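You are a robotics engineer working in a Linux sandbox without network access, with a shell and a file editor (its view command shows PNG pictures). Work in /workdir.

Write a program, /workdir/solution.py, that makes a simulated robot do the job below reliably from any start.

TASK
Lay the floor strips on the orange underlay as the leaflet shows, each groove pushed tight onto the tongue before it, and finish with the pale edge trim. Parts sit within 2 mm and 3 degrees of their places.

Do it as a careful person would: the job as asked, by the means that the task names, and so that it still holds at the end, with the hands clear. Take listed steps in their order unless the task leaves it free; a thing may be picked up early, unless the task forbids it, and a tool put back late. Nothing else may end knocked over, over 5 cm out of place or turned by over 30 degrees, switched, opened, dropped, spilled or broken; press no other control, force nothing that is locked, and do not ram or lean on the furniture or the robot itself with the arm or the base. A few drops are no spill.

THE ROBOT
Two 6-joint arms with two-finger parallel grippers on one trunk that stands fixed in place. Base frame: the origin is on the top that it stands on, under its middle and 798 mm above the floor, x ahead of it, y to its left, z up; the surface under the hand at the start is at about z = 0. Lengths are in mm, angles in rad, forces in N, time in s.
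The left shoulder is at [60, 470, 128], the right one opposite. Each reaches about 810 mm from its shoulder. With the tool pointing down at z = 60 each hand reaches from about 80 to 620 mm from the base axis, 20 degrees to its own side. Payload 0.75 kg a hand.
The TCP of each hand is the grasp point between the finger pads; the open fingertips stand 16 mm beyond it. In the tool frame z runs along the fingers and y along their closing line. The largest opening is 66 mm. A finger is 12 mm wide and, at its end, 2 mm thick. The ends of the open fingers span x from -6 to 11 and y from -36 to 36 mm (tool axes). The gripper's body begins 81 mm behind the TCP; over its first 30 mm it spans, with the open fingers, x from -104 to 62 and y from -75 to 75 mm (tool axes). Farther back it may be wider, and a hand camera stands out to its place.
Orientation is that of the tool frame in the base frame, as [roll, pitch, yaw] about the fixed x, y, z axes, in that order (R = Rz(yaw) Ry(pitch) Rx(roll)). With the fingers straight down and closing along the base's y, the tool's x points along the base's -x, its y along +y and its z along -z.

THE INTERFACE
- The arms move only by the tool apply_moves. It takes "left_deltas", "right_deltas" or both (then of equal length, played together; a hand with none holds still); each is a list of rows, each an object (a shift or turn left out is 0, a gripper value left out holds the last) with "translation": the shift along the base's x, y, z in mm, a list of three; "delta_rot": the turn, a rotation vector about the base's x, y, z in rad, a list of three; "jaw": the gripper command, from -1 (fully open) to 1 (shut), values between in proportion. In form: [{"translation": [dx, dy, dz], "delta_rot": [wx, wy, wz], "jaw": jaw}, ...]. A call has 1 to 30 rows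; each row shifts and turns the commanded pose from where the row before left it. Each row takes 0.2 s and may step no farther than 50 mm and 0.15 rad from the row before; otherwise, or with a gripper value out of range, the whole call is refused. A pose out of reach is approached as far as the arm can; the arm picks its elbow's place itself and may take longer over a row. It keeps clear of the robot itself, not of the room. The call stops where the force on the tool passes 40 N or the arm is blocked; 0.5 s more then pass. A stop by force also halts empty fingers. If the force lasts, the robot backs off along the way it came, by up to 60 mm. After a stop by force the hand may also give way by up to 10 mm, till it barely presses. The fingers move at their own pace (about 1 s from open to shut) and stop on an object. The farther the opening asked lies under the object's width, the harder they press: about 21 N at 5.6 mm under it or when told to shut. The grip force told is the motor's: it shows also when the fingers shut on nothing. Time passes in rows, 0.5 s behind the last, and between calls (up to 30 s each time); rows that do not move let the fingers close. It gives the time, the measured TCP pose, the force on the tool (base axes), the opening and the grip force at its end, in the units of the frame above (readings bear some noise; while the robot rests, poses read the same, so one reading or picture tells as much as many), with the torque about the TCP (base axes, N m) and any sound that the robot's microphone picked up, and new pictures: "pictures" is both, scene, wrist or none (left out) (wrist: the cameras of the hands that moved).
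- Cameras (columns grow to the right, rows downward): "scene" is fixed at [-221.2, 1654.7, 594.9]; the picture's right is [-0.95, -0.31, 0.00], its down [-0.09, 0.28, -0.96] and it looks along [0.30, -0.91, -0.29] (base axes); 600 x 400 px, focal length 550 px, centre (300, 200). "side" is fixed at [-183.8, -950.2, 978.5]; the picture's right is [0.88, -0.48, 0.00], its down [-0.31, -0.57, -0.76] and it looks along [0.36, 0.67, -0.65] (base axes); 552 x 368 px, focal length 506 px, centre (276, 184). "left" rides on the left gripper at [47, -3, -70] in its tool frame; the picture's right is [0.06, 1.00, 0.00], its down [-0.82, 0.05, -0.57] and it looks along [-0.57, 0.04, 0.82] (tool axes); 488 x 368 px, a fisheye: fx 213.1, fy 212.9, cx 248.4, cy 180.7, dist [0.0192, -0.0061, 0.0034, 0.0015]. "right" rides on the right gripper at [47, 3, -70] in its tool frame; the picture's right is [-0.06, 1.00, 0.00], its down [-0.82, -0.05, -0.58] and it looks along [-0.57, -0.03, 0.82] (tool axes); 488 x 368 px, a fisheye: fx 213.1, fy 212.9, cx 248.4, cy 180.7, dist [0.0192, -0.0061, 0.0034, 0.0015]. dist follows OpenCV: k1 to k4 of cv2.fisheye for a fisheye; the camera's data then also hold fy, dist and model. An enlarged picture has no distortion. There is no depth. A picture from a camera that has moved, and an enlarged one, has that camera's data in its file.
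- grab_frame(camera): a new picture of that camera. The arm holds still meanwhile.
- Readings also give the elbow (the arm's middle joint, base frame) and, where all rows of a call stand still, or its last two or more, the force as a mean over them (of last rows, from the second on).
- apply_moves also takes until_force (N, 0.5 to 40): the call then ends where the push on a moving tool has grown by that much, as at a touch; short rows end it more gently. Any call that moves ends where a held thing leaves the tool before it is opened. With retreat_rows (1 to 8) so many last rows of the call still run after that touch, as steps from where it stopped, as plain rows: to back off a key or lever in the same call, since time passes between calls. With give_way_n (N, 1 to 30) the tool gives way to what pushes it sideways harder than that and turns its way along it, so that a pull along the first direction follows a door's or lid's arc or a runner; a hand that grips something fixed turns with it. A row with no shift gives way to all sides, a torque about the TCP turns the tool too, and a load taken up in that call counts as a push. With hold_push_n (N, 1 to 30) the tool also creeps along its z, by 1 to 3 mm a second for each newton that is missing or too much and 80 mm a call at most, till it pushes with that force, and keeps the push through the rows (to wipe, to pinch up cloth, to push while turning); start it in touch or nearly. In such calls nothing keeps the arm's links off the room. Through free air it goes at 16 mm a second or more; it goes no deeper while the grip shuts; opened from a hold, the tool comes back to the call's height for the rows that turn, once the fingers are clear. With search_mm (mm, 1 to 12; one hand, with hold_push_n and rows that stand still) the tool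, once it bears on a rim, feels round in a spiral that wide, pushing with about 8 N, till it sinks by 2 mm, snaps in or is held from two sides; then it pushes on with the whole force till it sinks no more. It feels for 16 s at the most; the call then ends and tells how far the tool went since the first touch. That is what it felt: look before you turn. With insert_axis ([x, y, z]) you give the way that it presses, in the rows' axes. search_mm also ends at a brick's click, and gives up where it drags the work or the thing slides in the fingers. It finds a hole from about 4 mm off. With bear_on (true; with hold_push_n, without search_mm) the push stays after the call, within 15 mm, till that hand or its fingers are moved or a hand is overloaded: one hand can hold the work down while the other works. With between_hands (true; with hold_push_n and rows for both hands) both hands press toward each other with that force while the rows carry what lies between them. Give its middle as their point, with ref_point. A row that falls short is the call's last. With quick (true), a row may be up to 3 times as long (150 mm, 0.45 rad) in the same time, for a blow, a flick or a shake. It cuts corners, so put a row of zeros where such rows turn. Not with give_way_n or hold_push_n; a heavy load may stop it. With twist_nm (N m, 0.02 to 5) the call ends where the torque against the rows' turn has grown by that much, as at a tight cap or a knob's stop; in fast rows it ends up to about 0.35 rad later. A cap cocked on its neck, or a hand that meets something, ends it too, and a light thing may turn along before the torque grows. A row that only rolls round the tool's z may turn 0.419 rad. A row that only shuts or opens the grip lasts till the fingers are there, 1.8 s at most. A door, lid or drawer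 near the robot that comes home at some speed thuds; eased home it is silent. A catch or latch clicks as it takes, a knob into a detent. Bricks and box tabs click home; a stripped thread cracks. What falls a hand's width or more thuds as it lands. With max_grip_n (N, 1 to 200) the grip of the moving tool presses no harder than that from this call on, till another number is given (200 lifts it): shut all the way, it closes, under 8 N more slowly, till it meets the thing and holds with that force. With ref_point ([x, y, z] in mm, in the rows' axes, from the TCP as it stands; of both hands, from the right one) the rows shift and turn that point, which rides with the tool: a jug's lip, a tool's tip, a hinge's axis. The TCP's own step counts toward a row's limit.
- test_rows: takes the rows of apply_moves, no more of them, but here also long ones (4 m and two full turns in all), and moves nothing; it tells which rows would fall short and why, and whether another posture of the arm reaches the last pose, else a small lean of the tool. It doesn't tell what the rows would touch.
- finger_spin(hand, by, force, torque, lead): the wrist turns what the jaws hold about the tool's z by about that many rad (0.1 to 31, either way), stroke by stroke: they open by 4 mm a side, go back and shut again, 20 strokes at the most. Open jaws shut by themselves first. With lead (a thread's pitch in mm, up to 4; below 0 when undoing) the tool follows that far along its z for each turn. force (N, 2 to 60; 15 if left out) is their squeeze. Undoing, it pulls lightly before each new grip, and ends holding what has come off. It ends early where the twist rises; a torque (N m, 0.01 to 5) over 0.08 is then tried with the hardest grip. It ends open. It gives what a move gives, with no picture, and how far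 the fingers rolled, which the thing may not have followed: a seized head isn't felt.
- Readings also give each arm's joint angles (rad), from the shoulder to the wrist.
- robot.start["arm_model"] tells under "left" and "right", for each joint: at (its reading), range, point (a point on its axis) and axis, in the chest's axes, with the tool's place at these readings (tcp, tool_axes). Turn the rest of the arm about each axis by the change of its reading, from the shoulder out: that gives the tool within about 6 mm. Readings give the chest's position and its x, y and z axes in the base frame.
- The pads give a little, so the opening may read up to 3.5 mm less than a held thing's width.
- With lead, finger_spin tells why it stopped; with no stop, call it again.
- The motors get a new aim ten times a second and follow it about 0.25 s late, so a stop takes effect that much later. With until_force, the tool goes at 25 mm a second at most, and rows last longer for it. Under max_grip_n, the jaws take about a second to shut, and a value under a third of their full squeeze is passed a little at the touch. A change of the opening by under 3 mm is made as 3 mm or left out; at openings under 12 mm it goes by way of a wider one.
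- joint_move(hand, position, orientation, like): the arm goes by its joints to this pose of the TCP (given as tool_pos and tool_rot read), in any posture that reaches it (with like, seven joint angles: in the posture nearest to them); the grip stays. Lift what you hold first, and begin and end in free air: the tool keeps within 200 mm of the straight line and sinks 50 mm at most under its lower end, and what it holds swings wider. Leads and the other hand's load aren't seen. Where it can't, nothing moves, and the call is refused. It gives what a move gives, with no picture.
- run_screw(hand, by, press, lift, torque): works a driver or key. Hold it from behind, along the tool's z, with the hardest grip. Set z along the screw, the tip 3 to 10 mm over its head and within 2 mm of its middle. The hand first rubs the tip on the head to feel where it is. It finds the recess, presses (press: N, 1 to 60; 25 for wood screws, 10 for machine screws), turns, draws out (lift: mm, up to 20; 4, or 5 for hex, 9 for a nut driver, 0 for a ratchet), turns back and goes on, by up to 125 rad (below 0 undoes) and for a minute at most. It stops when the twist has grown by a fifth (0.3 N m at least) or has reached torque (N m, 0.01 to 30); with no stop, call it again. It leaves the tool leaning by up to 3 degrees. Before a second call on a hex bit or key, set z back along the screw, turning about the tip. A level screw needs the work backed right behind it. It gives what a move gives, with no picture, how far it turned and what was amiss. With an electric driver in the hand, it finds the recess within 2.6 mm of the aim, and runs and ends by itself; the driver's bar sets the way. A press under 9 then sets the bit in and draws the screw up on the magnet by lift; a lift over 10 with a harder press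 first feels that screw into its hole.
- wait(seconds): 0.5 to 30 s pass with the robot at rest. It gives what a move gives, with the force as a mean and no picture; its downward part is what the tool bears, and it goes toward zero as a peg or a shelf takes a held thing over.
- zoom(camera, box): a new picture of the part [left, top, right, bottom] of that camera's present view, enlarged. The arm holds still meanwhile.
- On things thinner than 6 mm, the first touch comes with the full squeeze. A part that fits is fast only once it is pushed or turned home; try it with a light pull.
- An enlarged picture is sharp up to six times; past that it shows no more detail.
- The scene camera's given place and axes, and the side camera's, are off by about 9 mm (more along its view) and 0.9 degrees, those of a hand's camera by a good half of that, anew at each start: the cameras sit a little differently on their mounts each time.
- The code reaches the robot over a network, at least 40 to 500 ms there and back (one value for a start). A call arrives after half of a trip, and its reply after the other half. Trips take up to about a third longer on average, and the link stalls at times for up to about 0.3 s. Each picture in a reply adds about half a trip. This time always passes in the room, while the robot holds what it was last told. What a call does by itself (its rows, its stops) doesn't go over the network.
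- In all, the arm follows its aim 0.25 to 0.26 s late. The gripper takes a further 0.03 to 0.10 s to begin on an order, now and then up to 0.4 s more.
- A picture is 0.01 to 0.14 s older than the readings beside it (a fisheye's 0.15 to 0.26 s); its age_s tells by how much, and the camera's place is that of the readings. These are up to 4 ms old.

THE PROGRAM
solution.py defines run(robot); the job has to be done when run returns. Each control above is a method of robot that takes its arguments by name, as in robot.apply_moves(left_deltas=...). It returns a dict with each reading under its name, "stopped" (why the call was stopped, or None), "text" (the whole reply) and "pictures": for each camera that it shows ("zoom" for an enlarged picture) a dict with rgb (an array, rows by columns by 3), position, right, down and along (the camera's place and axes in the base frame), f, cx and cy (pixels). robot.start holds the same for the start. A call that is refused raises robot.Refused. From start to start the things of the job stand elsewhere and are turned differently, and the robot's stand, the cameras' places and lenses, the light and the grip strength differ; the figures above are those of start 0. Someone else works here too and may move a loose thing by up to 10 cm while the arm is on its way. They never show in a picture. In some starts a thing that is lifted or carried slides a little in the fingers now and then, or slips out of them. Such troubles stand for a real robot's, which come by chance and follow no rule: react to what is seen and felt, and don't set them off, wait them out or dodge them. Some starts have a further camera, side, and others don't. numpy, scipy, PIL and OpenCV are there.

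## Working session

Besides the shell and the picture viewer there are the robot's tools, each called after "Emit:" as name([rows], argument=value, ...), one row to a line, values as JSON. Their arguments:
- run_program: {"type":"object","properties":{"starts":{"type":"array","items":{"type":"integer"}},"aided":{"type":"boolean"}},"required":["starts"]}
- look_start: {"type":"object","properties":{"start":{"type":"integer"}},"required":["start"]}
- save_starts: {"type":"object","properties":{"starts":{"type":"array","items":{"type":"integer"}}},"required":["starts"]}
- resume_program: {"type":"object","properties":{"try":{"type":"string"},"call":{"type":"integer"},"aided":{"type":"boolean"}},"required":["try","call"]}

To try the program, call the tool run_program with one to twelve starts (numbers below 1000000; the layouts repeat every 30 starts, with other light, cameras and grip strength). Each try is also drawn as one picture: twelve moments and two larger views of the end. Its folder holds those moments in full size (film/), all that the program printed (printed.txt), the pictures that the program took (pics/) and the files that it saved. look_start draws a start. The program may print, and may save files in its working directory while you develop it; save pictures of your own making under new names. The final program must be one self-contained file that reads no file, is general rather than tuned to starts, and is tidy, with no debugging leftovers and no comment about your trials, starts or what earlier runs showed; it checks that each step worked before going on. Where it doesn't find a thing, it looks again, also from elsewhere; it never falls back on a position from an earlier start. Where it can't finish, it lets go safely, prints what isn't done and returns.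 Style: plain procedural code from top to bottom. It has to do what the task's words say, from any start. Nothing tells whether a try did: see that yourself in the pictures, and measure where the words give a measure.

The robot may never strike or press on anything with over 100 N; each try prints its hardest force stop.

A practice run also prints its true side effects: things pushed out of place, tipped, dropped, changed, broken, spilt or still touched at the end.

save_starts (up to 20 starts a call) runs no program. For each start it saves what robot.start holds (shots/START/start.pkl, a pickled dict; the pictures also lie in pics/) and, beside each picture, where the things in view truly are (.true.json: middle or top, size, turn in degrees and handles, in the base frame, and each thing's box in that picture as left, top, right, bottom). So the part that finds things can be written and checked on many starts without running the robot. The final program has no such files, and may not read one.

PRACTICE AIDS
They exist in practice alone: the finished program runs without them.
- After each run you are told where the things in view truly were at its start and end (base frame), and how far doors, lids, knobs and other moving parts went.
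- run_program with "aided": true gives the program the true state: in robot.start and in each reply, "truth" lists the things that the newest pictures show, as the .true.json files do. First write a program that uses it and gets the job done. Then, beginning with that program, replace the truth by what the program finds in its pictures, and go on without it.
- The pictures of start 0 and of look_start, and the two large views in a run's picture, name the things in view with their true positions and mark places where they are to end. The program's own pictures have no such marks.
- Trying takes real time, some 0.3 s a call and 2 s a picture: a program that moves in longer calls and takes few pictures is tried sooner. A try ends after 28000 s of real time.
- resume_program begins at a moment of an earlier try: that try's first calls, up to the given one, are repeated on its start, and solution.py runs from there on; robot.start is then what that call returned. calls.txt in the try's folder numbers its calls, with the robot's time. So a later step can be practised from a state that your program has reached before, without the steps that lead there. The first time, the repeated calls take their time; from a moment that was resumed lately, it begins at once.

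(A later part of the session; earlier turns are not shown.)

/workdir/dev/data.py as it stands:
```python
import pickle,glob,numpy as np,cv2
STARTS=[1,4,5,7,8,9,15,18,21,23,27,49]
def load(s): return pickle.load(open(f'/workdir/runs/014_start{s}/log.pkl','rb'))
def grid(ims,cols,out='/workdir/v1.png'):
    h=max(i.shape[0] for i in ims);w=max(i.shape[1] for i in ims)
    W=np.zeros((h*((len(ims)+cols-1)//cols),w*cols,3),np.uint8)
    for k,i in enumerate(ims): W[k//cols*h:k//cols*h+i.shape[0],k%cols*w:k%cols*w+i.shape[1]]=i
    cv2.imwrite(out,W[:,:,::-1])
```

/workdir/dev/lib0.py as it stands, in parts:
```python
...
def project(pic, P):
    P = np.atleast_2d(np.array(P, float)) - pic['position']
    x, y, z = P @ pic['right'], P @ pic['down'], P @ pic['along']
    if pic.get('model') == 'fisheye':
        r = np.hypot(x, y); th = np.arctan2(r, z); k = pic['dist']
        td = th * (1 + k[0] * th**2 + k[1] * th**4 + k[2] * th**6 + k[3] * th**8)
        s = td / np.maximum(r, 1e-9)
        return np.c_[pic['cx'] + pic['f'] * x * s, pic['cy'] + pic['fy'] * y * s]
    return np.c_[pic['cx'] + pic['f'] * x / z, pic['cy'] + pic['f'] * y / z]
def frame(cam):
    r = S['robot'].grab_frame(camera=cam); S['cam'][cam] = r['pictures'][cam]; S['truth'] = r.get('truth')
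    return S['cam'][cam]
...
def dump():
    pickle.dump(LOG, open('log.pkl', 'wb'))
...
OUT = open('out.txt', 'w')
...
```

View /workdir/v1.png

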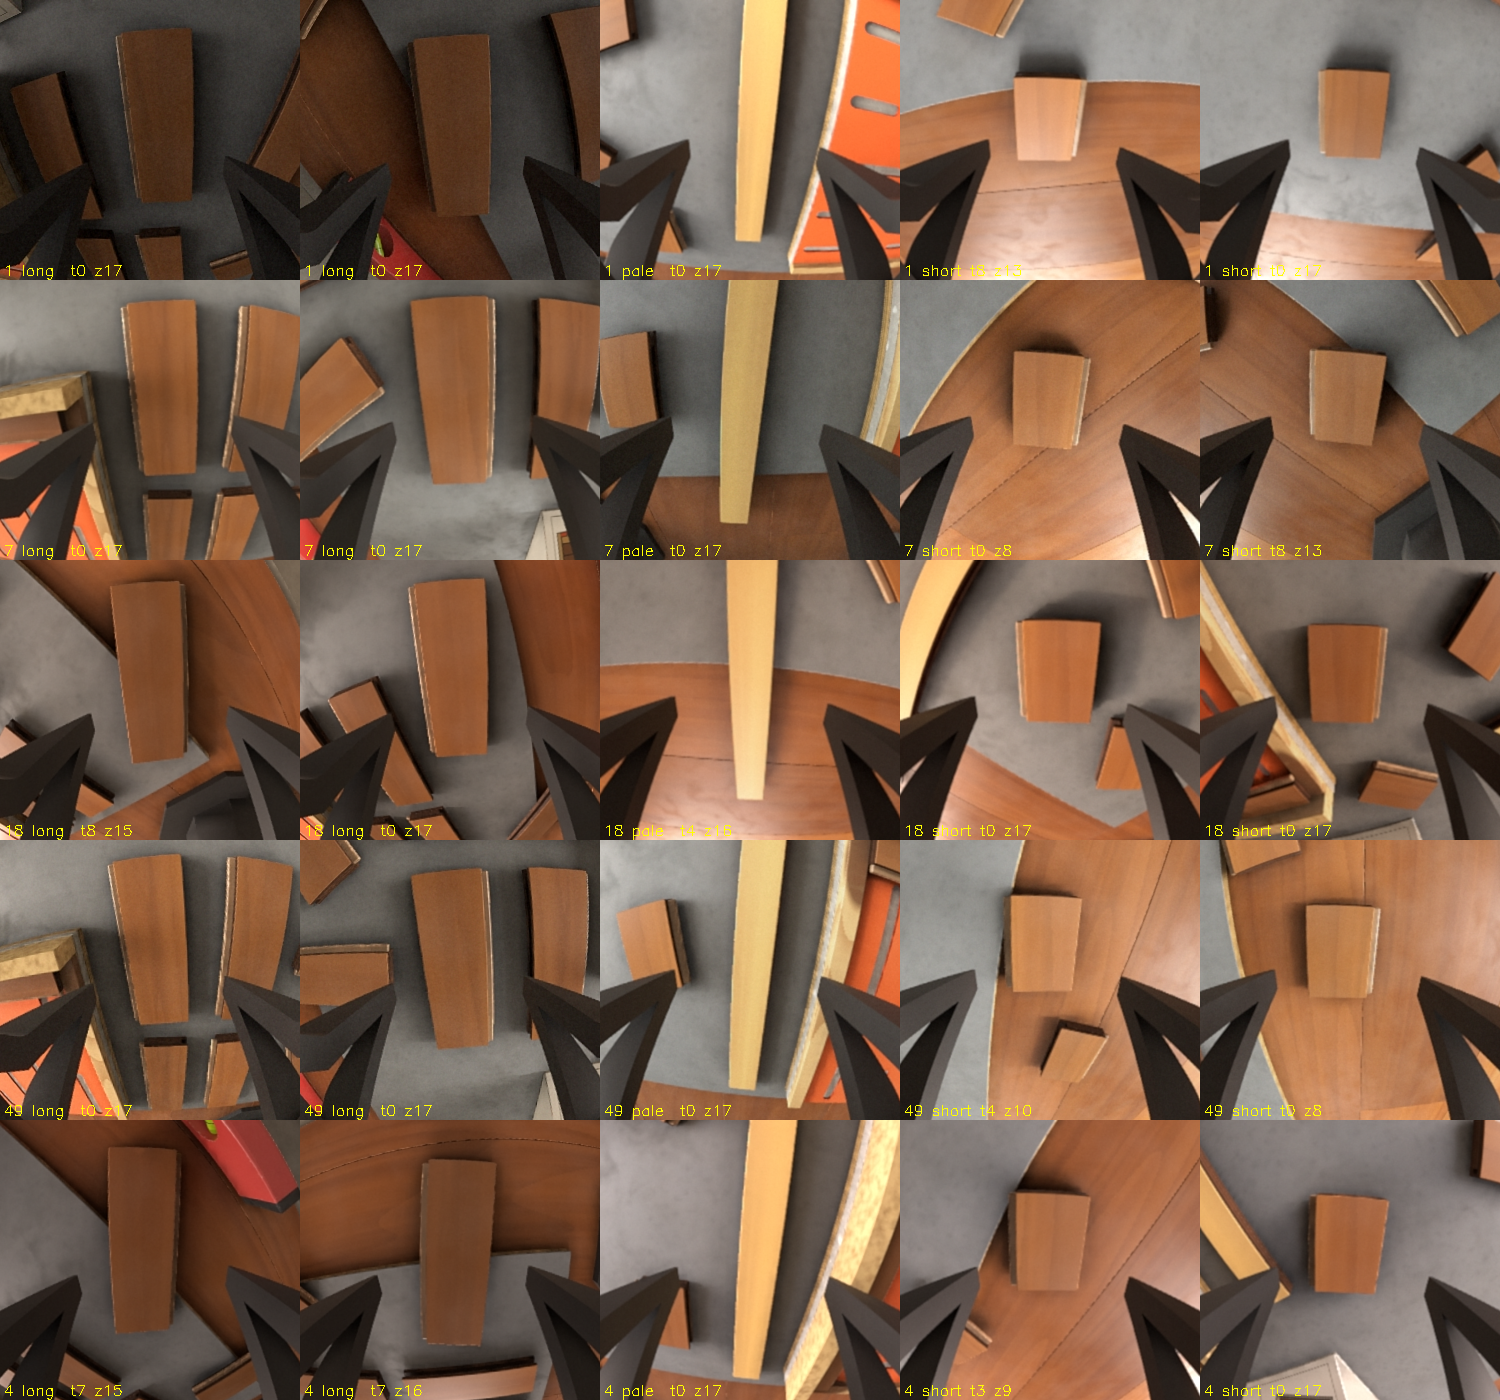

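```bash
mkdir -p /workdir/src && cd /workdir && cat > src/a_head.py <<'EOF'
"""Lays the strip floor in the sample bay, row by row, and finishes it with the edge trim.

Poses are 4x4 matrices in the base frame (mm).  The frame of the bay lies on the underlay, with x
along the rows and y toward the back wall.  The frame of a part lies in the middle of its top face,
with x along its length and y toward its groove, so a laid part is turned just as the bay is.
"""
import cv2
import numpy as np
from scipy import ndimage
from scipy.optimize import least_squares
from scipy.spatial.transform import Rotation

# The parts and the bay.
LENGTH = {"long": 140.0, "short": 70.0, "trim": 280.0}
WIDTH = {"long": 44.0, "short": 44.0, "trim": 28.0}
TONGUE = {"long": 6.0, "short": 6.0, "trim": 0.0}
THICK = 15.0
ROWS = [["long", "long"], ["short", "long", "short"], ["long", "long"], ["short", "long", "short"], ["trim"]]
BOARD_Z, UNDERLAY_Z = 9.0, 32.0
BAY_X, BAY_Y, RAIL_X, RAIL_Z, WALL_Y, WALL_Z, STARTER_Y = 156.0, 132.5, 141.0, 9.0, 118.0, 30.0, 93.0
SLOT_PITCH, SLOT_HALF = 56.0, 4.0
SLOTS = [[(-123.5, -25.0), (-6.0, 85.5)], [(-123.5, -80.0), (-61.5, 40.0)]]

# The robot.
HANDS = ("right", "left")
SIDE = {"right": -1, "left": 1}
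UPPER_ARM, FOREARM, HAND_LENGTH, FINGER_TIP = np.array([59.5, 0.0, 300.0]), 300.0, 199.75, 16.0
MAX_REACH = 588.0
JOINT_LOW = np.array([-2.4, -1.5, 0.2, -2.9, -1.7, -2.95])
JOINT_HIGH = np.array([2.4, 1.5, 2.6, 2.9, 2.1, 2.95])


# ---------------------------------------------------------------- poses

def shift(x=0.0, y=0.0, z=0.0):
    pose = np.eye(4)
    pose[:3, 3] = x, y, z
    return pose


def turn(x=0.0, y=0.0, z=0.0):
    pose = np.eye(4)
    pose[:3, :3] = Rotation.from_rotvec([x, y, z]).as_matrix()
    return pose


def nudge(six):
    """The pose of three shifts and a rotation vector."""
    return shift(*six[:3]) @ turn(*six[3:])


def difference(start, end):
    """The three shifts and the rotation vector that lead from start to end, in the axes of start."""
    step = np.linalg.inv(start) @ end
    return np.r_[step[:3, 3], Rotation.from_matrix(step[:3, :3]).as_rotvec()]


def carry(pose, points):
    return np.asarray(points, float) @ pose[:3, :3].T + pose[:3, 3]


def heading(pose):
    return np.arctan2(pose[1, 0], pose[0, 0])


def level(pose, z):
    """The pose laid flat at the height z."""
    return shift(pose[0, 3], pose[1, 3], z) @ turn(z=heading(pose))


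def box(x, y, z):
    """The eight corners of a box that is given by its three ranges."""
    return np.array([[a, b, c] for a in x for b in y for c in z], float)


DOWN = turn(y=np.pi)


# ---------------------------------------------------------------- kinematics

def shoulder(hand):
    return np.array([60.0, 470.0 * SIDE[hand], 128.0])


def forward(hand, q):
    upper = shift(*shoulder(hand)) @ turn(z=q[0]) @ turn(y=q[1])
    wrist = upper @ shift(*UPPER_ARM) @ turn(y=q[2]) @ shift(z=FOREARM)
    return wrist @ turn(z=q[3]) @ turn(y=q[4]) @ turn(z=q[5]) @ shift(z=HAND_LENGTH)


def wrist_reach(hand, pose):
    return pose[:3, 3] - HAND_LENGTH * pose[:3, 2] - shoulder(hand)


def inverse(hand, pose):
    wrist = wrist_reach(hand, pose)
    upper, crank = np.linalg.norm(UPPER_ARM), np.arctan2(UPPER_ARM[0], UPPER_ARM[2])
    bend = np.arccos(np.clip((wrist @ wrist - upper ** 2 - FOREARM ** 2) / (2 * upper * FOREARM), -1, 1))
    swing = np.arctan2(wrist[1], wrist[0])
    lift = np.arctan2(np.hypot(*wrist[:2]), wrist[2]) - np.arctan2(FOREARM * np.sin(bend), upper + FOREARM * np.cos(bend))
    rest = (turn(z=swing) @ turn(y=lift + bend)).T[:3, :3] @ pose[:3, :3]
    return np.array([swing, lift - crank, bend + crank, np.arctan2(rest[1, 2], rest[0, 2]),
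                     np.arccos(np.clip(rest[2, 2], -1, 1)), np.arctan2(rest[2, 1], -rest[2, 0])])


def read_pose(reply, hand):
    pose = shift(*reply[hand + "_tool_pos"])
    pose[:3, :3] = Rotation.from_euler("xyz", reply[hand + "_tool_rot"]).as_matrix()
    return pose


EOF
cat > src/c_view.py <<'EOF'
# ---------------------------------------------------------------- pictures

def project(view, points):
    """The pixels at which a view shows points of the base frame."""
    lens = view["picture"]
    x, y, z = np.moveaxis((np.asarray(points, float) - view["camera"][:3, 3]) @ view["camera"][:3, :3], -1, 0)
    if lens.get("model") == "fisheye":
        radius = np.maximum(np.hypot(x, y), 1e-9)
        angle = np.minimum(np.arctan2(radius, z), 1.6)
        scale = angle * np.polyval([*lens["dist"][::-1], 1.0], angle ** 2) / radius
    else:
        scale = 1 / np.maximum(z, 1e-3)
    return np.stack([lens["cx"] - 0.5 + lens["f"] * x * scale,
                     lens["cy"] - 0.5 + lens.get("fy", lens["f"]) * y * scale], -1)


def sample(image, pixels):
    grid = pixels.reshape(len(pixels), -1, 2).astype(np.float32)
    return cv2.remap(image, grid, None, cv2.INTER_LINEAR).reshape(pixels.shape[:-1] + image.shape[2:])


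def hide(view, corners):
    """Marks what lies behind a convex body as not to be used."""
    share = np.linspace(0, 1, 9)[:, None, None, None]
    outline = project(view, corners[:, None] * share + corners[None] * (1 - share)).reshape(-1, 2)
    cv2.fillConvexPoly(view["clear"], cv2.convexHull(np.clip(outline, -4000, 4000).astype(np.int32)), 0)


def make_view(arm, picture, reading, opening):
    """A picture of a hand's camera, with the true place of that camera and a mask of the pixels that show the room."""
    told = shift(*picture["position"])
    told[:3, :3] = Rotation.from_matrix(np.c_[picture["right"], picture["down"], picture["along"]]).as_matrix()
    q = inverse(arm["hand"], reading)
    tool = forward(arm["hand"], q + arm["offsets"])
    mount = np.linalg.inv(reading) @ told
    view = {"picture": picture, "q": q, "mount": mount, "tool": tool, "camera": tool @ arm["mount_error"] @ mount,
            "image": cv2.GaussianBlur(picture["rgb"].astype(np.float32), (0, 0), 0.7)}
    rows, columns = np.indices(picture["rgb"].shape[:2])
    inside = np.ones(rows.shape, bool)
    if picture.get("model") == "fisheye":
        inside = np.hypot(columns - picture["cx"], rows - picture["cy"]) < 1.05 * picture["f"]
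    view["clear"] = np.pad(inside[2:-2, 2:-2], 2).astype(np.uint8)
    for side in (-1, 1):
        inner = side * (opening / 2 - 1.5)
        tip = box((-8, 8), (inner, inner + side * 5), (FINGER_TIP + 2,))
        root = box((-70, 19), (inner, inner + side * 45), (-58,))
        hide(view, carry(tool, np.r_[tip, root]))
    return view


# ---------------------------------------------------------------- fitting models to edges

ORANGE, BRIGHT, FACE = (1.2, -1.5, 0.0), (0.58, 0.58, 0.58), (0.0, 0.0, 0.0)


def edge(start, end, outward, colour, spacing=10.0):
    """Sites along an edge of a model: place, half step along it, outward direction, and the colour that falls off outward.

    With the colour FACE the edge is the first change of any kind that is met on the way out of an even face.
    """
    start, end = np.array(start, float), np.array(end, float)
    count = max(1, int(round(np.linalg.norm(end - start) / spacing)))
    step = (end - start) / count
    return [np.r_[start + step * (k + 0.5), step / 2, outward, colour] for k in range(count)]


def find_edges(view, pose, sites, reach):
    """Looks across each site, as far as reach (mm), for its edge.  Gives what was seen, and the pixel, normal and strength."""
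    points = carry(pose, sites[:, :3])
    pixels = project(view, points)
    along = project(view, points + sites[:, 3:6] @ pose[:3, :3].T) - pixels
    outward = project(view, points + sites[:, 6:9] @ pose[:3, :3].T) - pixels
    normal = along[:, ::-1] * [-1, 1] / np.maximum(np.linalg.norm(along, axis=1, keepdims=True), 1e-9)
    scale = (normal * outward).sum(1)
    normal *= np.sign(scale)[:, None]
    span = np.clip(np.abs(scale) * reach, 2.0, 40.0)
    steps = np.linspace(-1, 1, 41) * (span[:, None] + 1.5)
    lines = pixels[:, None] + np.linspace(-0.8, 0.8, 5)[:, None] * along[:, None]
    probes = lines[:, :, None] + steps[:, None, :, None] * normal[:, None, None]
    seen = sample(view["clear"], probes[:, :, 17:24]).all((1, 2)) & (np.abs(scale) > 0.25)
    colours = sample(view["image"], probes).mean(1)
    usable = sample(view["clear"], probes).all(1)
    brightness = colours.mean((1, 2))[:, None] + 12
    fall = -np.gradient(colours, axis=1) / (brightness * (steps[:, 1:2] - steps[:, :1]))[..., None]
    strength = np.einsum("nmc,nc->nm", fall, sites[:, 9:12])
    face = ~sites[:, 9:12].any(1)
    change = np.linalg.norm(fall - 0.6 * fall.mean(2, keepdims=True), axis=2) * 2
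    strength[face] = change[face]
    peaks = (strength == ndimage.maximum_filter1d(strength, 3, axis=1)) & ndimage.minimum_filter1d(usable, 3, axis=1)
    peaks[:, [0, -1]] = False
    worth = np.where(peaks, strength, 0)
    worth[face] = (worth - 0.0 * np.maximum.accumulate(np.roll(worth, 1, axis=1), axis=1))[face]
    worth = np.maximum(worth, 0) ** 0.5 * np.exp(-0.5 * (steps / span[:, None]) ** 2)
    best = np.clip(worth.argmax(1), 1, 39)
    each = np.arange(len(sites))
    before, top, after = (strength[each, best + k] for k in (-1, 0, 1))
    between = np.clip(0.5 * (before - after) / np.minimum(before - 2 * top + after, -1e-9), -0.5, 0.5)
    offset = steps[each, best] + between * (steps[:, 1] - steps[:, 0])
    return seen, pixels + normal * offset[:, None], normal, np.where(seen & peaks[each, best], top, 0)


def fit(view, pose, sites, reaches, freedom):
    """Moves a model till its edges lie on those of the view; freedom is how far each of its six ways may be off.

    Gives the pose and, for each site, whether it was in view and whether it lies on an edge.
    """
    start = pose
    for reach in reaches:
        seen, found, normal, strength = find_edges(view, pose, sites, reach)
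        trust = np.clip(strength / 0.03 - 0.3, 0, 1)
        for _ in range(4):
            points = carry(pose, sites[:, :3])
            pixels = project(view, points)
            miss = ((pixels - found) * normal).sum(1)
            slope = np.stack([((project(view, points + 0.1 * axis) - pixels) * normal).sum(1) / 0.1 for axis in pose[:3, :3].T], 1)
            slack = np.maximum(0.3 * reach * np.linalg.norm(slope, axis=1), 0.5)
            weight = trust / (1 + (miss / slack) ** 2) ** 2 / slack ** 2
            jacobian = np.c_[slope, np.cross(sites[:, :3], slope)]
            stiffness = 1 / np.square(freedom)
            step = np.linalg.solve(jacobian.T @ (jacobian * weight[:, None]) + np.diag(stiffness),
                                   jacobian.T @ (weight * miss) + stiffness * difference(start, pose))
            pose = pose @ nudge(-step)
    return pose, seen, seen & (trust > 0.2) & (np.abs(miss) < 1.5 * slack)


EOF
cat > src/d_bay.py <<'EOF'
# ---------------------------------------------------------------- the bay

def bay_sites(view, bay, front):
    """The edges of the bay that a view can show while the underlay is bare up to y = front."""
    eye = carry(np.linalg.inv(bay), view["camera"][:3, 3])
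    front = front - 4 - THICK * max(eye[1] - front, 0) / max(eye[2] - THICK, 20)
    sites = edge((-135, -BAY_Y, 0), (135, -BAY_Y, 0), (0, -1, 0), ORANGE)
    for column in range(-2, 3):
        x = column * SLOT_PITCH
        for near, far in SLOTS[column % 2]:
            for side in (-1, 1):
                sites += edge((x + side * SLOT_HALF, near + 5, 0), (x + side * SLOT_HALF, far - 5, 0), (-side, 0, 0), ORANGE, 14)
            sites += edge((x - 1, near, 0), (x + 1, near, 0), (0, 1, 0), ORANGE)
            sites += edge((x - 1, far, 0), (x + 1, far, 0), (0, -1, 0), ORANGE)
    for side in (-1, 1):
        z = RAIL_Z if side * eye[0] > RAIL_X else 0
        sites += edge((side * RAIL_X, -128, z), (side * RAIL_X, 80, z), (side, 0, 0), ORANGE)
    sites = [site for site in sites if site[1] < front]
    for side in (-1, 1):
        if side * eye[0] < BAY_X:
            sites += edge((side * BAY_X, -128, RAIL_Z), (side * BAY_X, 90, RAIL_Z), (side, 0, 0), BRIGHT)
    if eye[1] < BAY_Y:
        sites += edge((-150, BAY_Y, WALL_Z), (150, BAY_Y, WALL_Z), (0, 1, 0), BRIGHT)
    return np.array(sites)


def fit_bay(view, bay, front, reaches=(5, 3, 2), freedom=(10, 10, 10, 0.05, 0.05, 0.05)):
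    """The pose of the bay near a guess, the share of its edges in view that were found, and their number."""
    pose, seen, found = fit(view, bay, bay_sites(view, bay, front), reaches, freedom)
    return pose, found.sum() / max(seen.sum(), 30), found.sum()


def ground_grid(middle, half, z, step):
    """The points of a level square; its rows run along y and its columns along x."""
    x, y = np.meshgrid(*(np.arange(-half, half + step / 2, step) + m for m in middle[:2]))
    return np.stack([x, y, np.full(x.shape, float(z))], -1)


def search_bay(view, middle, front):
    """Finds the bay anywhere in a view by the shape of its bare underlay.  Gives what fit_bay gives."""
    step, half = 4.0, 200.0
    grid = ground_grid(middle, 360.0, UNDERLAY_Z, step)
    pixels = project(view, grid)
    red, green, blue = np.moveaxis(sample(view["image"], pixels), -1, 0) + 8
    clear = sample(view["clear"], pixels) > 0
    orange = np.where(clear, np.clip(((red - green) / (red + green) - 0.25) / 0.1, -1, 1), 0).astype(np.float32)
    guesses = []
    for angle in np.arange(0, 2 * np.pi, np.radians(6)):
        x, y, _ = np.moveaxis(carry(turn(z=-angle), ground_grid((0, 0), half, 0, step)), -1, 0)
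        bare = (np.abs(x) < RAIL_X) & (y > -BAY_Y) & (y < front)
        rim = (np.abs(x) < BAY_X + 10) & (np.abs(y) < BAY_Y + 10) & ~bare
        score = cv2.matchTemplate(orange, (bare * 1.0 - rim * bare.sum() / rim.sum()).astype(np.float32), cv2.TM_CCORR)
        row, column = np.array(np.unravel_index(score.argmax(), score.shape)) + int(half / step)
        guesses.append((score.max(), angle, grid[row, column]))
    fits, tried = [], []
    for _, angle, place in sorted(guesses, key=lambda guess: -guess[0]):
        if len(tried) < 4 and all(np.cos(angle - other) < 0.9 for other in tried):
            tried.append(angle)
            for x, y in ((0, 0), (-12, 0), (12, 0), (0, -12), (0, 12)):
                guess = shift(*place) @ turn(z=angle) @ shift(x, y)
                fits.append(fit_bay(view, guess, front, (20, 14, 10, 6, 3, 2), (25, 25, 15, 0.08, 0.08, 0.1)))
    return max(fits, key=lambda result: result[2] * result[1])


EOF
cat > dev/t1.py <<'EOF'
import sys,time; sys.path.insert(0,'/workdir/dev')
from data import *
for f in ('a_head','c_view','d_bay'): exec(open(f'/workdir/src/{f}.py').read())
np.set_printoptions(precision=2,suppress=True,linewidth=200)
def tpose(t,bay=False):
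    return shift(t['centre'][0],t['centre'][1],UNDERLAY_Z)@turn(z=np.radians(t['yaw']))
def newarm(h): return dict(hand=h,offsets=np.zeros(6),mount_error=np.eye(4))
def mv(arm,r): h=arm['hand']; return make_view(arm,r['pictures'][h],read_pose(r,h),r[h+'_opening'])
def draw(v,pose=None,sites=None,k=1):
    im=v['picture']['rgb'].copy();im[v['clear']==0]=im[v['clear']==0]*.6+[0,0,60]
    if k>1: im=cv2.resize(im,None,fx=k,fy=k,interpolation=cv2.INTER_CUBIC)
    if sites is not None:
        for q in project(v,carry(pose,sites[:,:3])): cv2.circle(im,(int((q[0]+.5)*k),int((q[1]+.5)*k)),1,(0,255,255),-1)
    return im
if __name__=='__main__':
    ims=[];OUT={}
    for s in STARTS:
        L=load(s);tb=tpose([t for t in L[0]['truth'] if 'bay' in t['name']][0])
        for h in HANDS:
            arm=newarm(h);o=[]
            for r in L:
                if r['tag']=='bay' and r['hand']==h:
                    v=mv(arm,r);t0=time.time();b,sh,n=search_bay(v,(350,-30),STARTER_Y-6)
                    d=difference(tb,b);o.append('%.2f/%d/%.0f'%(sh,n,np.degrees(abs(d[5]))))
                    OUT.setdefault((s,h),[]).append((b,sh,n))
                    if sh<.6 and len(ims)<12: ims.append(draw(v,b,bay_sites(v,b,87)))
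            print(s,h,*o,'%.1fs'%(time.time()-t0),flush=True)
    pickle.dump(OUT,open('/workdir/dev/t1.pkl','wb'))
    if ims: grid(ims,3)
EOF
python3 dev/t1.py
```

```text
1 right 0.93/165/0 0.88/161/1 0.89/143/0 0.38/28/93 0.78/131/1 0.83/151/0 0.5s
1 left 0.97/184/0 0.85/142/0 0.92/169/0 0.92/117/0 0.83/116/0 0.80/146/0 0.5s
4 right 0.79/127/177 0.69/110/176 0.43/63/178 0.42/45/175 0.72/94/3 0.48/92/2 0.6s
4 left 0.85/127/2 0.69/110/179 0.71/104/2 0.77/60/180 0.39/69/1 0.36/66/1 0.5s
5 right 0.59/127/2 0.54/67/3 0.48/63/3 0.45/36/6 0.25/39/31 0.93/138/2 0.5s
5 left 0.97/171/1 0.64/81/1 0.55/109/1 0.97/111/0 0.62/72/0 0.96/130/1 0.5s
7 right 0.67/139/0 0.89/140/0 0.92/164/0 0.39/20/163 0.95/139/0 0.90/139/0 0.5s
7 left 0.89/185/1 0.82/124/2 0.95/166/2 0.98/124/2 0.89/121/2 0.98/137/1 0.5s
8 right 0.94/189/2 0.82/139/4 0.80/146/3 0.92/135/4 0.86/121/4 0.84/157/3 0.5s
8 left 0.74/107/180 0.84/139/1 0.68/102/179 0.71/47/3 0.84/127/1 0.51/100/179 0.5s
9 right 0.96/154/1 0.83/149/1 0.92/146/1 0.58/18/1 0.90/147/1 0.89/172/1 0.5s
9 left 0.92/167/2 0.55/72/179 0.88/158/2 0.91/112/2 0.85/123/2 0.85/164/2 0.5s
15 right 0.96/213/1 0.90/142/2 0.97/184/1 0.37/18/164 0.97/135/1 0.92/139/1 0.5s
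15 left 0.88/151/1 0.98/118/1 0.5s
18 right 0.90/198/0 0.88/141/0 0.67/125/0 0.27/23/125 0.93/137/0 0.87/130/0 0.5s
18 left 0.74/137/2 0.61/84/1 0.70/108/1 0.70/73/2 0.74/98/1 0.5s
21 right 0.82/186/1 0.80/129/2 0.85/155/2 0.50/24/3 0.88/130/2 0.78/125/1 0.5s
21 left 0.92/196/3 0.81/111/177 0.76/143/177 0.98/118/2 0.91/131/3 0.94/119/3 0.5s
23 right 0.75/116/178 0.82/148/1 0.78/111/2 0.37/17/80 0.90/150/1 0.68/131/2 0.5s
23 left 0.94/167/4 0.79/124/4 0.87/152/4 0.89/111/4 0.89/127/3 0.86/159/4 0.5s
27 right 0.93/155/0 0.83/145/1 0.77/134/180 0.44/20/106 0.86/136/0 0.85/164/0 0.5s
27 left 0.92/162/2 0.87/137/3 0.95/168/2 0.95/125/3 0.91/125/2 0.78/145/178 0.5s
49 right 0.89/201/2 0.87/138/2 0.90/180/2 0.38/20/162 0.93/135/2 0.86/132/2 0.5s
49 left 0.72/130/2 0.95/158/2 0.94/151/2 0.97/114/1 0.91/127/2 0.5s
```

View /workdir/v1.png

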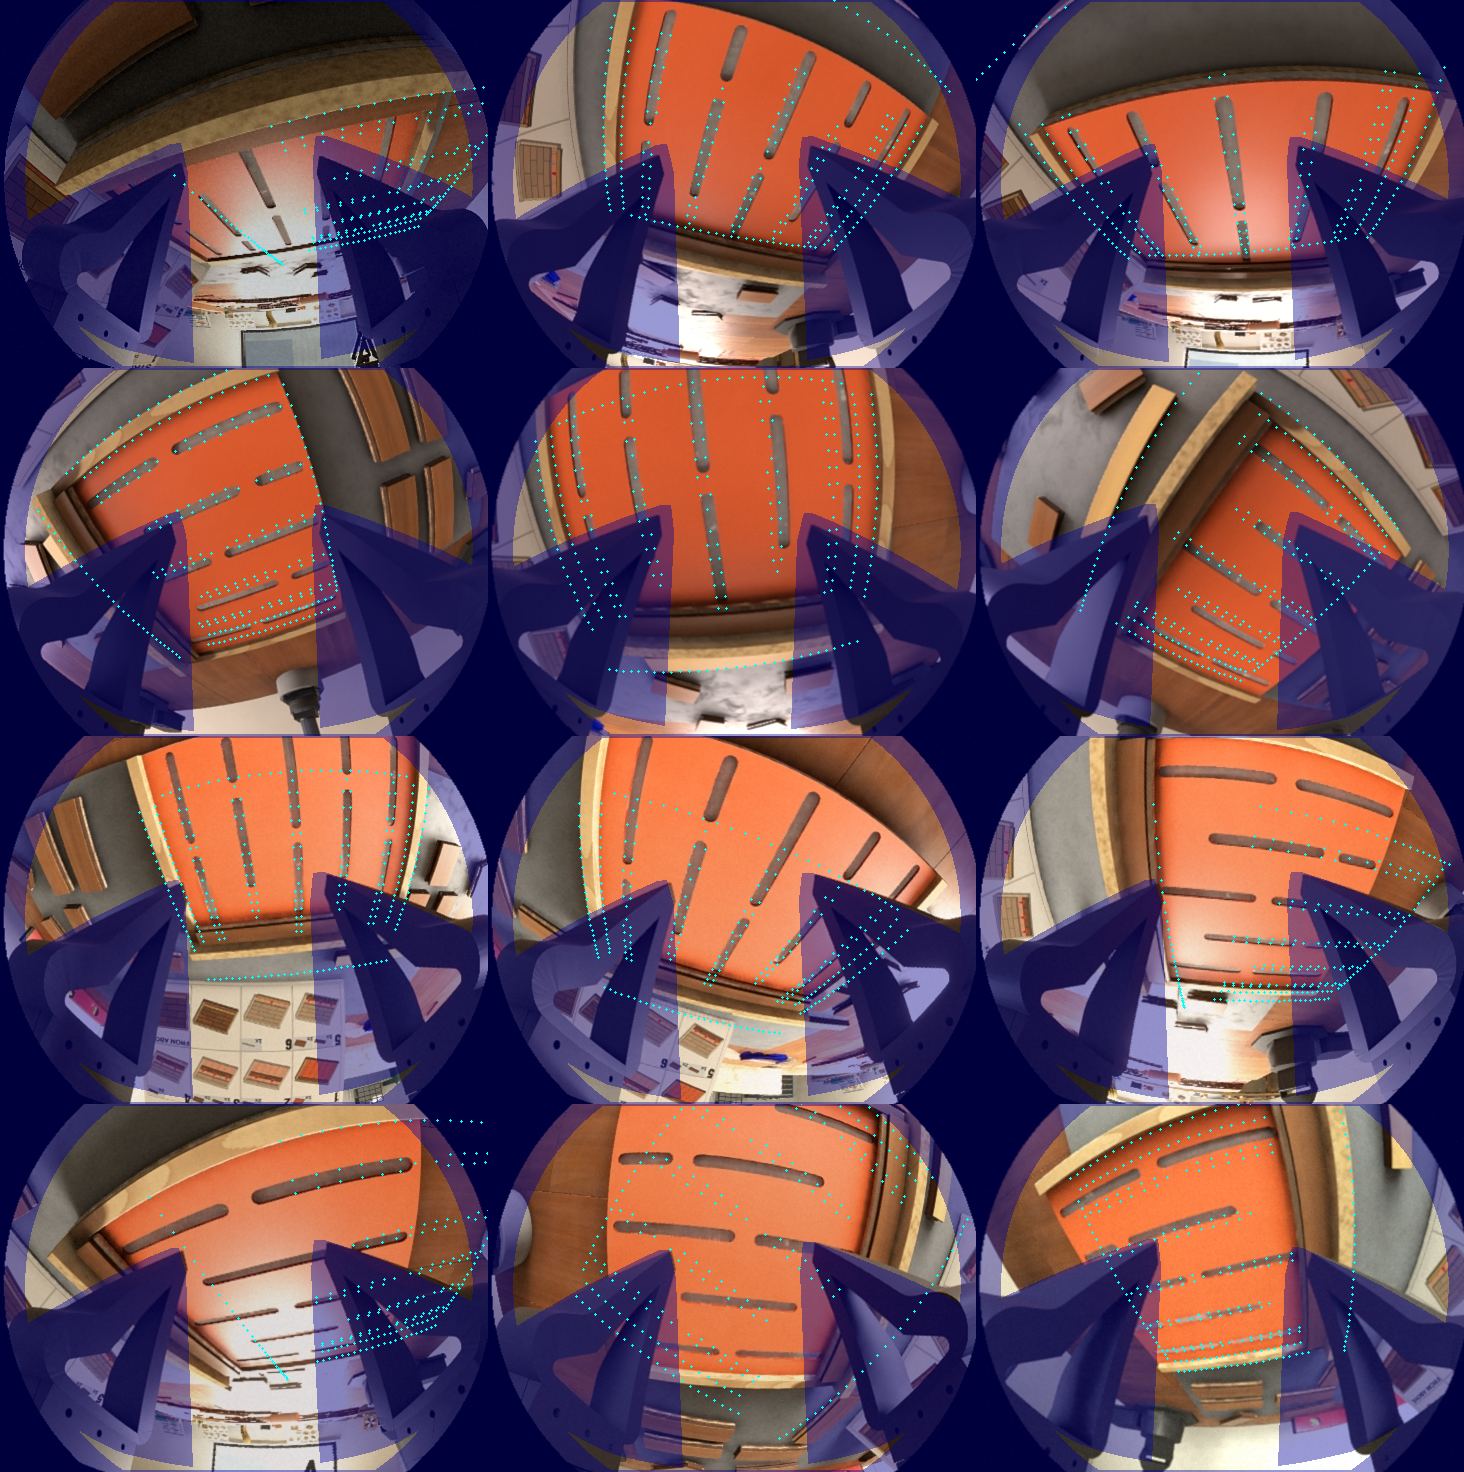

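```bash
cd /workdir && sed -i 's/root = box((-70, 19), (inner, inner + side \* 45), (-58,))/root = box((-30, 18), (inner, inner + side * 45), (-58,))/' src/c_view.py && python3 - <<'EOF'
s=open('/workdir/src/d_bay.py').read()
i=s.index('def search_bay')
s=s[:i]+'''def orangeness(view, points):
    """How orange the view is at the points, and which of them it shows."""
    pixels = project(view, points)
    red, green, _ = np.moveaxis(sample(view["image"], pixels), -1, 0) + 8
    return (red - green) / (red + green), sample(view["clear"], pixels) > 0


def is_orange(points, front):
    """Which points of the bay's frame lie on bare underlay."""
    x, y = points[..., 0], points[..., 1]
    bare = (np.abs(x) < RAIL_X) & (y > -BAY_Y) & (y < front)
    for column in range(-2, 3):
        for near, far in SLOTS[column % 2]:
            bare &= (np.abs(x - column * SLOT_PITCH) > SLOT_HALF) | (y < near) | (y > far)
    return bare


def detail(values, known, step):
    """Keeps the changes over about a centimetre in a map with gaps."""
    known = known.astype(np.float32)
    fine, coarse = (cv2.GaussianBlur(values.astype(np.float32) * known, (0, 0), size / step)
                    / (cv2.GaussianBlur(known, (0, 0), size / step) + 1e-3) for size in (3.0, 16.0))
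    return (fine - coarse) * known


def bay_likeness(view, bay, front):
    """How well the orange in a view agrees with the bare underlay of a bay at this pose, from -1 to 1."""
    grid = ground_grid((0, 0), BAY_X, 0, 2.0)[12:-12]
    orange, known = orangeness(view, carry(bay, grid))
    seen, expected = detail(orange, known, 2.0), detail(is_orange(grid, front), known, 2.0)
    return (seen * expected).sum() / (np.linalg.norm(seen) * np.linalg.norm(expected) + 1e-9)


def search_bay(view, middle, front):
    """Finds the bay anywhere in a view by the pattern of its bare underlay.  Gives what fit_bay gives."""
    step, half = 3.0, 180.0
    grid = ground_grid(middle, 360.0, UNDERLAY_Z, step)
    seen = detail(*orangeness(view, grid), step)
    guesses = []
    for angle in np.arange(0, 2 * np.pi, np.radians(4)):
        points = carry(turn(z=-angle), ground_grid((0, 0), half, 0, step))
        known = (np.abs(points[..., 0]) < BAY_X) & (np.abs(points[..., 1]) < BAY_Y + 12)
        score = cv2.matchTemplate(seen, detail(is_orange(points, front), known, step), cv2.TM_CCORR)
        for row, column in np.argwhere(score == ndimage.maximum_filter(score, 9)):
            guesses.append((score[row, column], shift(*grid[row + int(half / step), column + int(half / step)]) @ turn(z=angle)))
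    tried = []
    for _, guess in sorted(guesses, key=lambda entry: -entry[0])[:150]:
        if len(tried) < 12 and all(np.linalg.norm(difference(other, guess) * [1, 1, 1, 100, 100, 100]) > 18 for other in tried):
            tried.append(guess)
    fits = [fit_bay(view, guess, front, (16, 12, 8, 5, 3, 2), (25, 25, 15, 0.08, 0.08, 0.1)) for guess in tried]
    return max(fits, key=lambda result: bay_likeness(view, result[0], front) * result[2] ** 0.25)


'''
open('/workdir/src/d_bay.py','w').write(s)
EOF
sed -i "s|o.append('%.2f/%d/%.0f'%(sh,n,np.degrees(abs(d\[5\]))))|o.append('%.2f/%d/%.0f/%.2f'%(sh,n,np.degrees(abs(d[5])),bay_likeness(v,b,87)))|" dev/t1.py && python3 dev/t1.py
```

```text
1 right 0.92/166/0/0.88 0.80/158/0/0.84 0.61/95/0/0.66 0.68/63/1/0.45 0.81/139/0/0.94 0.81/163/0/0.93 0.6s
1 left 0.95/183/0/0.89 0.83/149/0/0.91 0.86/161/0/0.93 0.91/126/0/0.85 0.88/128/0/0.92 0.83/164/0/0.95 0.6s
4 right 0.82/139/2/0.93 0.78/129/4/0.88 0.41/72/177/0.56 0.54/73/6/0.46 0.49/57/3/0.71 0.50/64/2/0.68 0.6s
4 left 0.86/132/2/0.94 0.80/143/1/0.92 0.79/118/2/0.92 0.72/61/0/0.73 0.52/63/178/0.75 0.43/66/2/0.63 0.6s
5 right 0.85/174/2/0.81 0.76/127/3/0.62 0.91/167/2/0.68 0.71/95/176/0.31 0.93/136/3/0.75 0.91/149/2/0.85 0.6s
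5 left 0.94/171/1/0.91 0.92/145/1/0.78 0.91/181/1/0.95 0.95/122/0/0.77 0.90/120/0/0.84 0.96/142/1/0.89 0.6s
7 right 0.90/188/0/0.81 0.88/150/0/0.76 0.93/173/0/0.81 0.67/91/0/0.48 0.92/144/0/0.88 0.87/143/0/0.93 0.6s
7 left 0.88/185/1/0.94 0.80/130/2/0.87 0.95/172/2/0.96 0.97/127/2/0.82 0.87/129/2/0.90 0.95/148/1/0.95 0.6s
8 right 0.91/190/2/0.94 0.76/138/4/0.86 0.73/137/3/0.91 0.88/136/4/0.76 0.76/112/4/0.91 0.85/164/3/0.92 0.6s
8 left 0.86/128/0/0.91 0.87/154/1/0.89 0.79/108/1/0.89 0.83/82/2/0.78 0.75/117/1/0.92 0.39/54/1/0.70 0.6s
9 right 0.93/152/1/0.88 0.83/158/1/0.87 0.87/143/1/0.87 0.60/62/0/0.47 0.88/148/1/0.94 0.87/176/1/0.93 0.6s
9 left 0.87/163/2/0.92 0.85/144/2/0.88 0.87/161/2/0.90 0.87/115/2/0.80 0.82/124/2/0.94 0.79/158/2/0.94 0.6s
15 right 0.96/215/1/0.92 0.90/150/2/0.86 0.95/190/1/0.89 0.75/105/1/0.61 0.95/143/1/0.95 0.89/142/1/0.92 0.6s
15 left 0.86/152/1/0.83 0.97/127/1/0.78 0.6s
18 right 0.90/200/0/0.85 0.87/152/0/0.72 0.87/171/0/0.72 0.58/78/180/0.41 0.88/138/0/0.81 0.88/142/0/0.91 0.6s
18 left 0.99/147/2/0.88 0.91/155/2/0.84 0.98/157/1/0.95 0.96/116/2/0.78 0.93/136/1/0.87 0.6s
21 right 0.82/187/1/0.85 0.78/131/2/0.78 0.84/160/2/0.77 0.65/89/2/0.54 0.83/128/2/0.89 0.78/132/1/0.87 0.6s
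21 left 0.92/200/3/0.94 0.92/152/3/0.85 0.93/185/3/0.97 0.98/127/2/0.83 0.88/131/3/0.85 0.95/135/3/0.94 0.6s
23 right 0.90/149/2/0.89 0.80/155/1/0.84 0.81/127/2/0.83 0.70/96/179/0.43 0.86/147/1/0.92 0.90/180/2/0.91 0.6s
23 left 0.92/166/4/0.93 0.78/129/4/0.90 0.87/156/4/0.92 0.95/123/3/0.82 0.86/130/3/0.91 0.86/173/4/0.95 0.6s
27 right 0.92/156/0/0.94 0.83/155/1/0.89 0.84/145/0/0.88 0.68/54/1/0.56 0.82/135/0/0.93 0.82/168/0/0.94 0.6s
27 left 0.94/169/2/0.94 0.74/81/3/0.77 0.95/172/2/0.94 0.94/133/3/0.83 0.92/133/2/0.92 0.87/165/2/0.93 0.6s
49 right 0.89/203/2/0.87 0.85/141/2/0.77 0.88/184/2/0.81 0.59/79/176/0.50 0.97/148/2/0.91 0.85/138/2/0.90 0.6s
49 left 0.86/140/178/0.86 0.92/160/2/0.77 0.96/159/2/0.93 0.95/117/1/0.72 0.86/127/2/0.83 0.6s
```

```bash
cd /workdir && python3 - <<'EOF'
s=open('/workdir/src/a_head.py').read()
s=s.replace("Rotation.from_rotvec([x, y, z]).as_matrix()","cv2.Rodrigues(np.array([x, y, z], float))[0]")
open('/workdir/src/a_head.py','w').write(s)
s=open('/workdir/src/d_bay.py').read()
s=s.replace('''    fits = [fit_bay(view, guess, front, (16, 12, 8, 5, 3, 2), (25, 25, 15, 0.08, 0.08, 0.1)) for guess in tried]
    return max(fits, key=lambda result: bay_likeness(view, result[0], front) * result[2] ** 0.25)
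''','''    best = best_bay(view, tried, front)[0]
    return best_bay(view, [best @ way @ shift(y=y) for way in (np.eye(4), shift(y=front - BAY_Y) @ turn(z=np.pi))
                           for y in (0, -10, 10, -22, 22)], front)


def best_bay(view, guesses, front):
    """Fits the bay from each rough guess and keeps the likeliest fit."""
    fits = [fit_bay(view, guess, front, (12, 9, 6, 4, 3, 2), (25, 25, 15, 0.08, 0.08, 0.1)) for guess in guesses]
    return max(fits, key=lambda result: bay_likeness(view, result[0], front) * result[2] ** 0.25)


def calibrate(arms, sightings, bay):
    """Finds the joint offsets and camera mounts with which all sightings show the bay at one place; gives that place."""
    corners = box((-100, 100), (-100, 100), (0,))
    spread = np.tile(np.r_[[0.03] * 6, [3.5] * 3, [0.008] * 3], 2)

    def misses(values):
        place = level(bay, UNDERLAY_Z) @ nudge([*values[24:26], 0, 0, 0, values[26]])
        errors = dict(zip(HANDS, (values[:24] * spread).reshape(2, 12)))
        seen = [forward(hand, view["q"] + errors[hand][:6]) @ nudge(errors[hand][6:]) @ view["mount"]
                @ np.linalg.inv(view["camera"]) @ pose for hand, view, pose in sightings]
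        return np.r_[np.ravel([carry(pose, corners) - carry(place, corners) for pose in seen]), values[:24]]

    values = least_squares(misses, np.zeros(27), loss="soft_l1", f_scale=1.5, ftol=1e-4, x_scale="jac").x
    for hand, errors in zip(HANDS, (values[:24] * spread).reshape(2, 12)):
        arms[hand]["offsets"], arms[hand]["mount_error"] = errors[:6], nudge(errors[6:])
    return level(bay, UNDERLAY_Z) @ nudge([*values[24:26], 0, 0, 0, values[26]])
''')
open('/workdir/src/d_bay.py','w').write(s)
EOF
cat > dev/t2.py <<'EOF'
from t1 import *
def calib(L,verbose=False,skip=()):
    arms={h:newarm(h) for h in HANDS};S=[];bay=None;o=[]
    for h in HANDS:
        first=True
        for k,r in enumerate([r for r in L if r['tag']=='bay' and r['hand']==h]):
            if k in skip: continue
            v=mv(arms[h],r)
            if first: b,sh,n=search_bay(v,(350,-30),87)
            else: b,sh,n=best_bay(v,[bay@shift(x,y) for x,y in ((0,0),(-10,0),(10,0),(0,10),(0,-10))],87)
            lk=bay_likeness(v,b,87);o.append('%.2f/%.2f'%(sh,lk));first=False
            if lk>.6 and sh>.6: S.append((h,v,b));bay=calibrate(arms,S,b if bay is None else bay)
    return arms,bay,S,o
if __name__=='__main__':
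    OUT={};ims=[]
    for s in STARTS:
        L=load(s);tb=tpose([t for t in L[0]['truth'] if 'bay' in t['name']][0]);t0=time.time()
        arms,bay,S,o=calib(L);t1=time.time()-t0
        E=[]
        for r in L:
            if r['tag']=='bay':
                v=mv(arms[r['hand']],r);b,sh,n=fit_bay(v,bay,87);E.append(difference(bay,b)*[1,1,1,57,57,57])
                if sh<.62 and len(ims)<6: ims.append(draw(v,b,bay_sites(v,b,87)))
        print(s,len(S),'bay err',(difference(tb,bay)*[1,1,1,57,57,57])[[0,1,5]],'rms',np.sqrt(np.mean(np.square(E),0)),'%.1fs'%t1,' '.join(o),flush=True)
        OUT[s]=arms,bay
    pickle.dump(OUT,open('/workdir/dev/cal.pkl','wb'))
    if ims: grid(ims,3)
EOF
cd dev && python3 t2.py
```

```text
1 11 bay err [-2.9  -1.92  0.58] rms [0.42 0.58 0.46 0.27 0.36 0.07] 4.9s 0.91/0.88 0.84/0.84 0.89/0.86 0.70/0.52 0.78/0.93 0.81/0.92 0.96/0.89 0.85/0.91 0.88/0.92 0.90/0.81 0.82/0.92 0.82/0.95
4 12 bay err [-2.38 -1.39  0.34] rms [0.34 0.24 0.38 0.21 0.17 0.12] 5.4s 0.84/0.93 0.78/0.89 0.79/0.90 0.97/0.76 0.76/0.96 0.82/0.94 0.91/0.94 0.79/0.92 0.90/0.93 0.99/0.86 0.81/0.94 0.86/0.95
5 11 bay err [-2.59 -4.65  0.91] rms [0.43 0.46 0.49 0.26 0.3  0.11] 5.1s 0.88/0.81 0.78/0.62 0.91/0.68 0.62/0.29 0.95/0.75 0.94/0.85 0.93/0.91 0.95/0.78 0.90/0.94 0.97/0.76 0.91/0.85 0.97/0.91
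7 11 bay err [1.66 6.78 0.28] rms [0.5  0.68 0.67 0.17 0.31 0.11] 4.7s 0.88/0.82 0.87/0.76 0.93/0.80 0.67/0.48 0.93/0.87 0.88/0.93 0.91/0.94 0.80/0.87 0.95/0.96 0.98/0.83 0.89/0.91 0.97/0.94
8 12 bay err [ 8.66  5.53 -0.42] rms [0.27 0.36 0.43 0.17 0.21 0.16] 5.4s 0.92/0.94 0.76/0.86 0.75/0.90 0.89/0.77 0.77/0.95 0.83/0.92 0.87/0.90 0.86/0.89 0.84/0.89 0.93/0.84 0.85/0.93 0.87/0.94
9 11 bay err [3.84 0.91 1.  ] rms [0.6  1.41 0.47 0.24 0.38 0.25] 4.7s 0.94/0.88 0.83/0.87 0.89/0.87 0.68/0.51 0.90/0.94 0.90/0.93 0.87/0.92 0.83/0.89 0.92/0.93 0.88/0.84 0.84/0.96 0.82/0.95
15 8 bay err [-1.98 -2.52 -0.78] rms [0.24 0.26 0.26 0.15 0.27 0.05] 3.4s 0.95/0.92 0.91/0.86 0.95/0.89 0.75/0.61 1.00/0.96 0.90/0.94 0.88/0.83 0.97/0.78
18 10 bay err [0.04 2.07 0.04] rms [0.26 0.57 0.56 0.21 0.26 0.09] 4.2s 0.89/0.85 0.88/0.72 0.86/0.73 0.67/0.38 0.93/0.80 0.87/0.90 1.00/0.88 0.94/0.84 0.97/0.95 0.98/0.79 0.95/0.87
21 11 bay err [ 1.58  2.34 -0.06] rms [0.42 0.6  0.65 0.19 0.25 0.09] 4.8s 0.82/0.85 0.81/0.78 0.85/0.77 0.67/0.57 0.87/0.92 0.82/0.93 0.91/0.94 0.92/0.85 0.94/0.97 0.98/0.83 0.93/0.86 0.95/0.94
23 11 bay err [-2.66  3.34 -0.24] rms [0.31 0.74 0.38 0.3  0.34 0.09] 5.3s 0.89/0.89 0.84/0.84 0.81/0.86 0.75/0.49 0.87/0.93 0.87/0.92 0.94/0.93 0.79/0.90 0.88/0.93 0.93/0.83 0.87/0.91 0.88/0.96
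27 11 bay err [-5.09  0.2  -0.54] rms [0.28 0.4  0.38 0.3  0.26 0.18] 5.0s 0.88/0.94 0.83/0.89 0.80/0.89 0.65/0.58 0.83/0.94 0.84/0.93 0.91/0.93 0.88/0.92 0.96/0.94 0.91/0.86 0.91/0.94 0.92/0.96
49 10 bay err [ 0.68 -2.42 -0.63] rms [0.41 0.62 0.55 0.2  0.27 0.1 ] 4.8s 0.89/0.87 0.87/0.77 0.90/0.80 0.69/0.47 0.94/0.89 0.86/0.90 0.96/0.86 0.94/0.76 0.98/0.94 0.98/0.75 0.91/0.84
```

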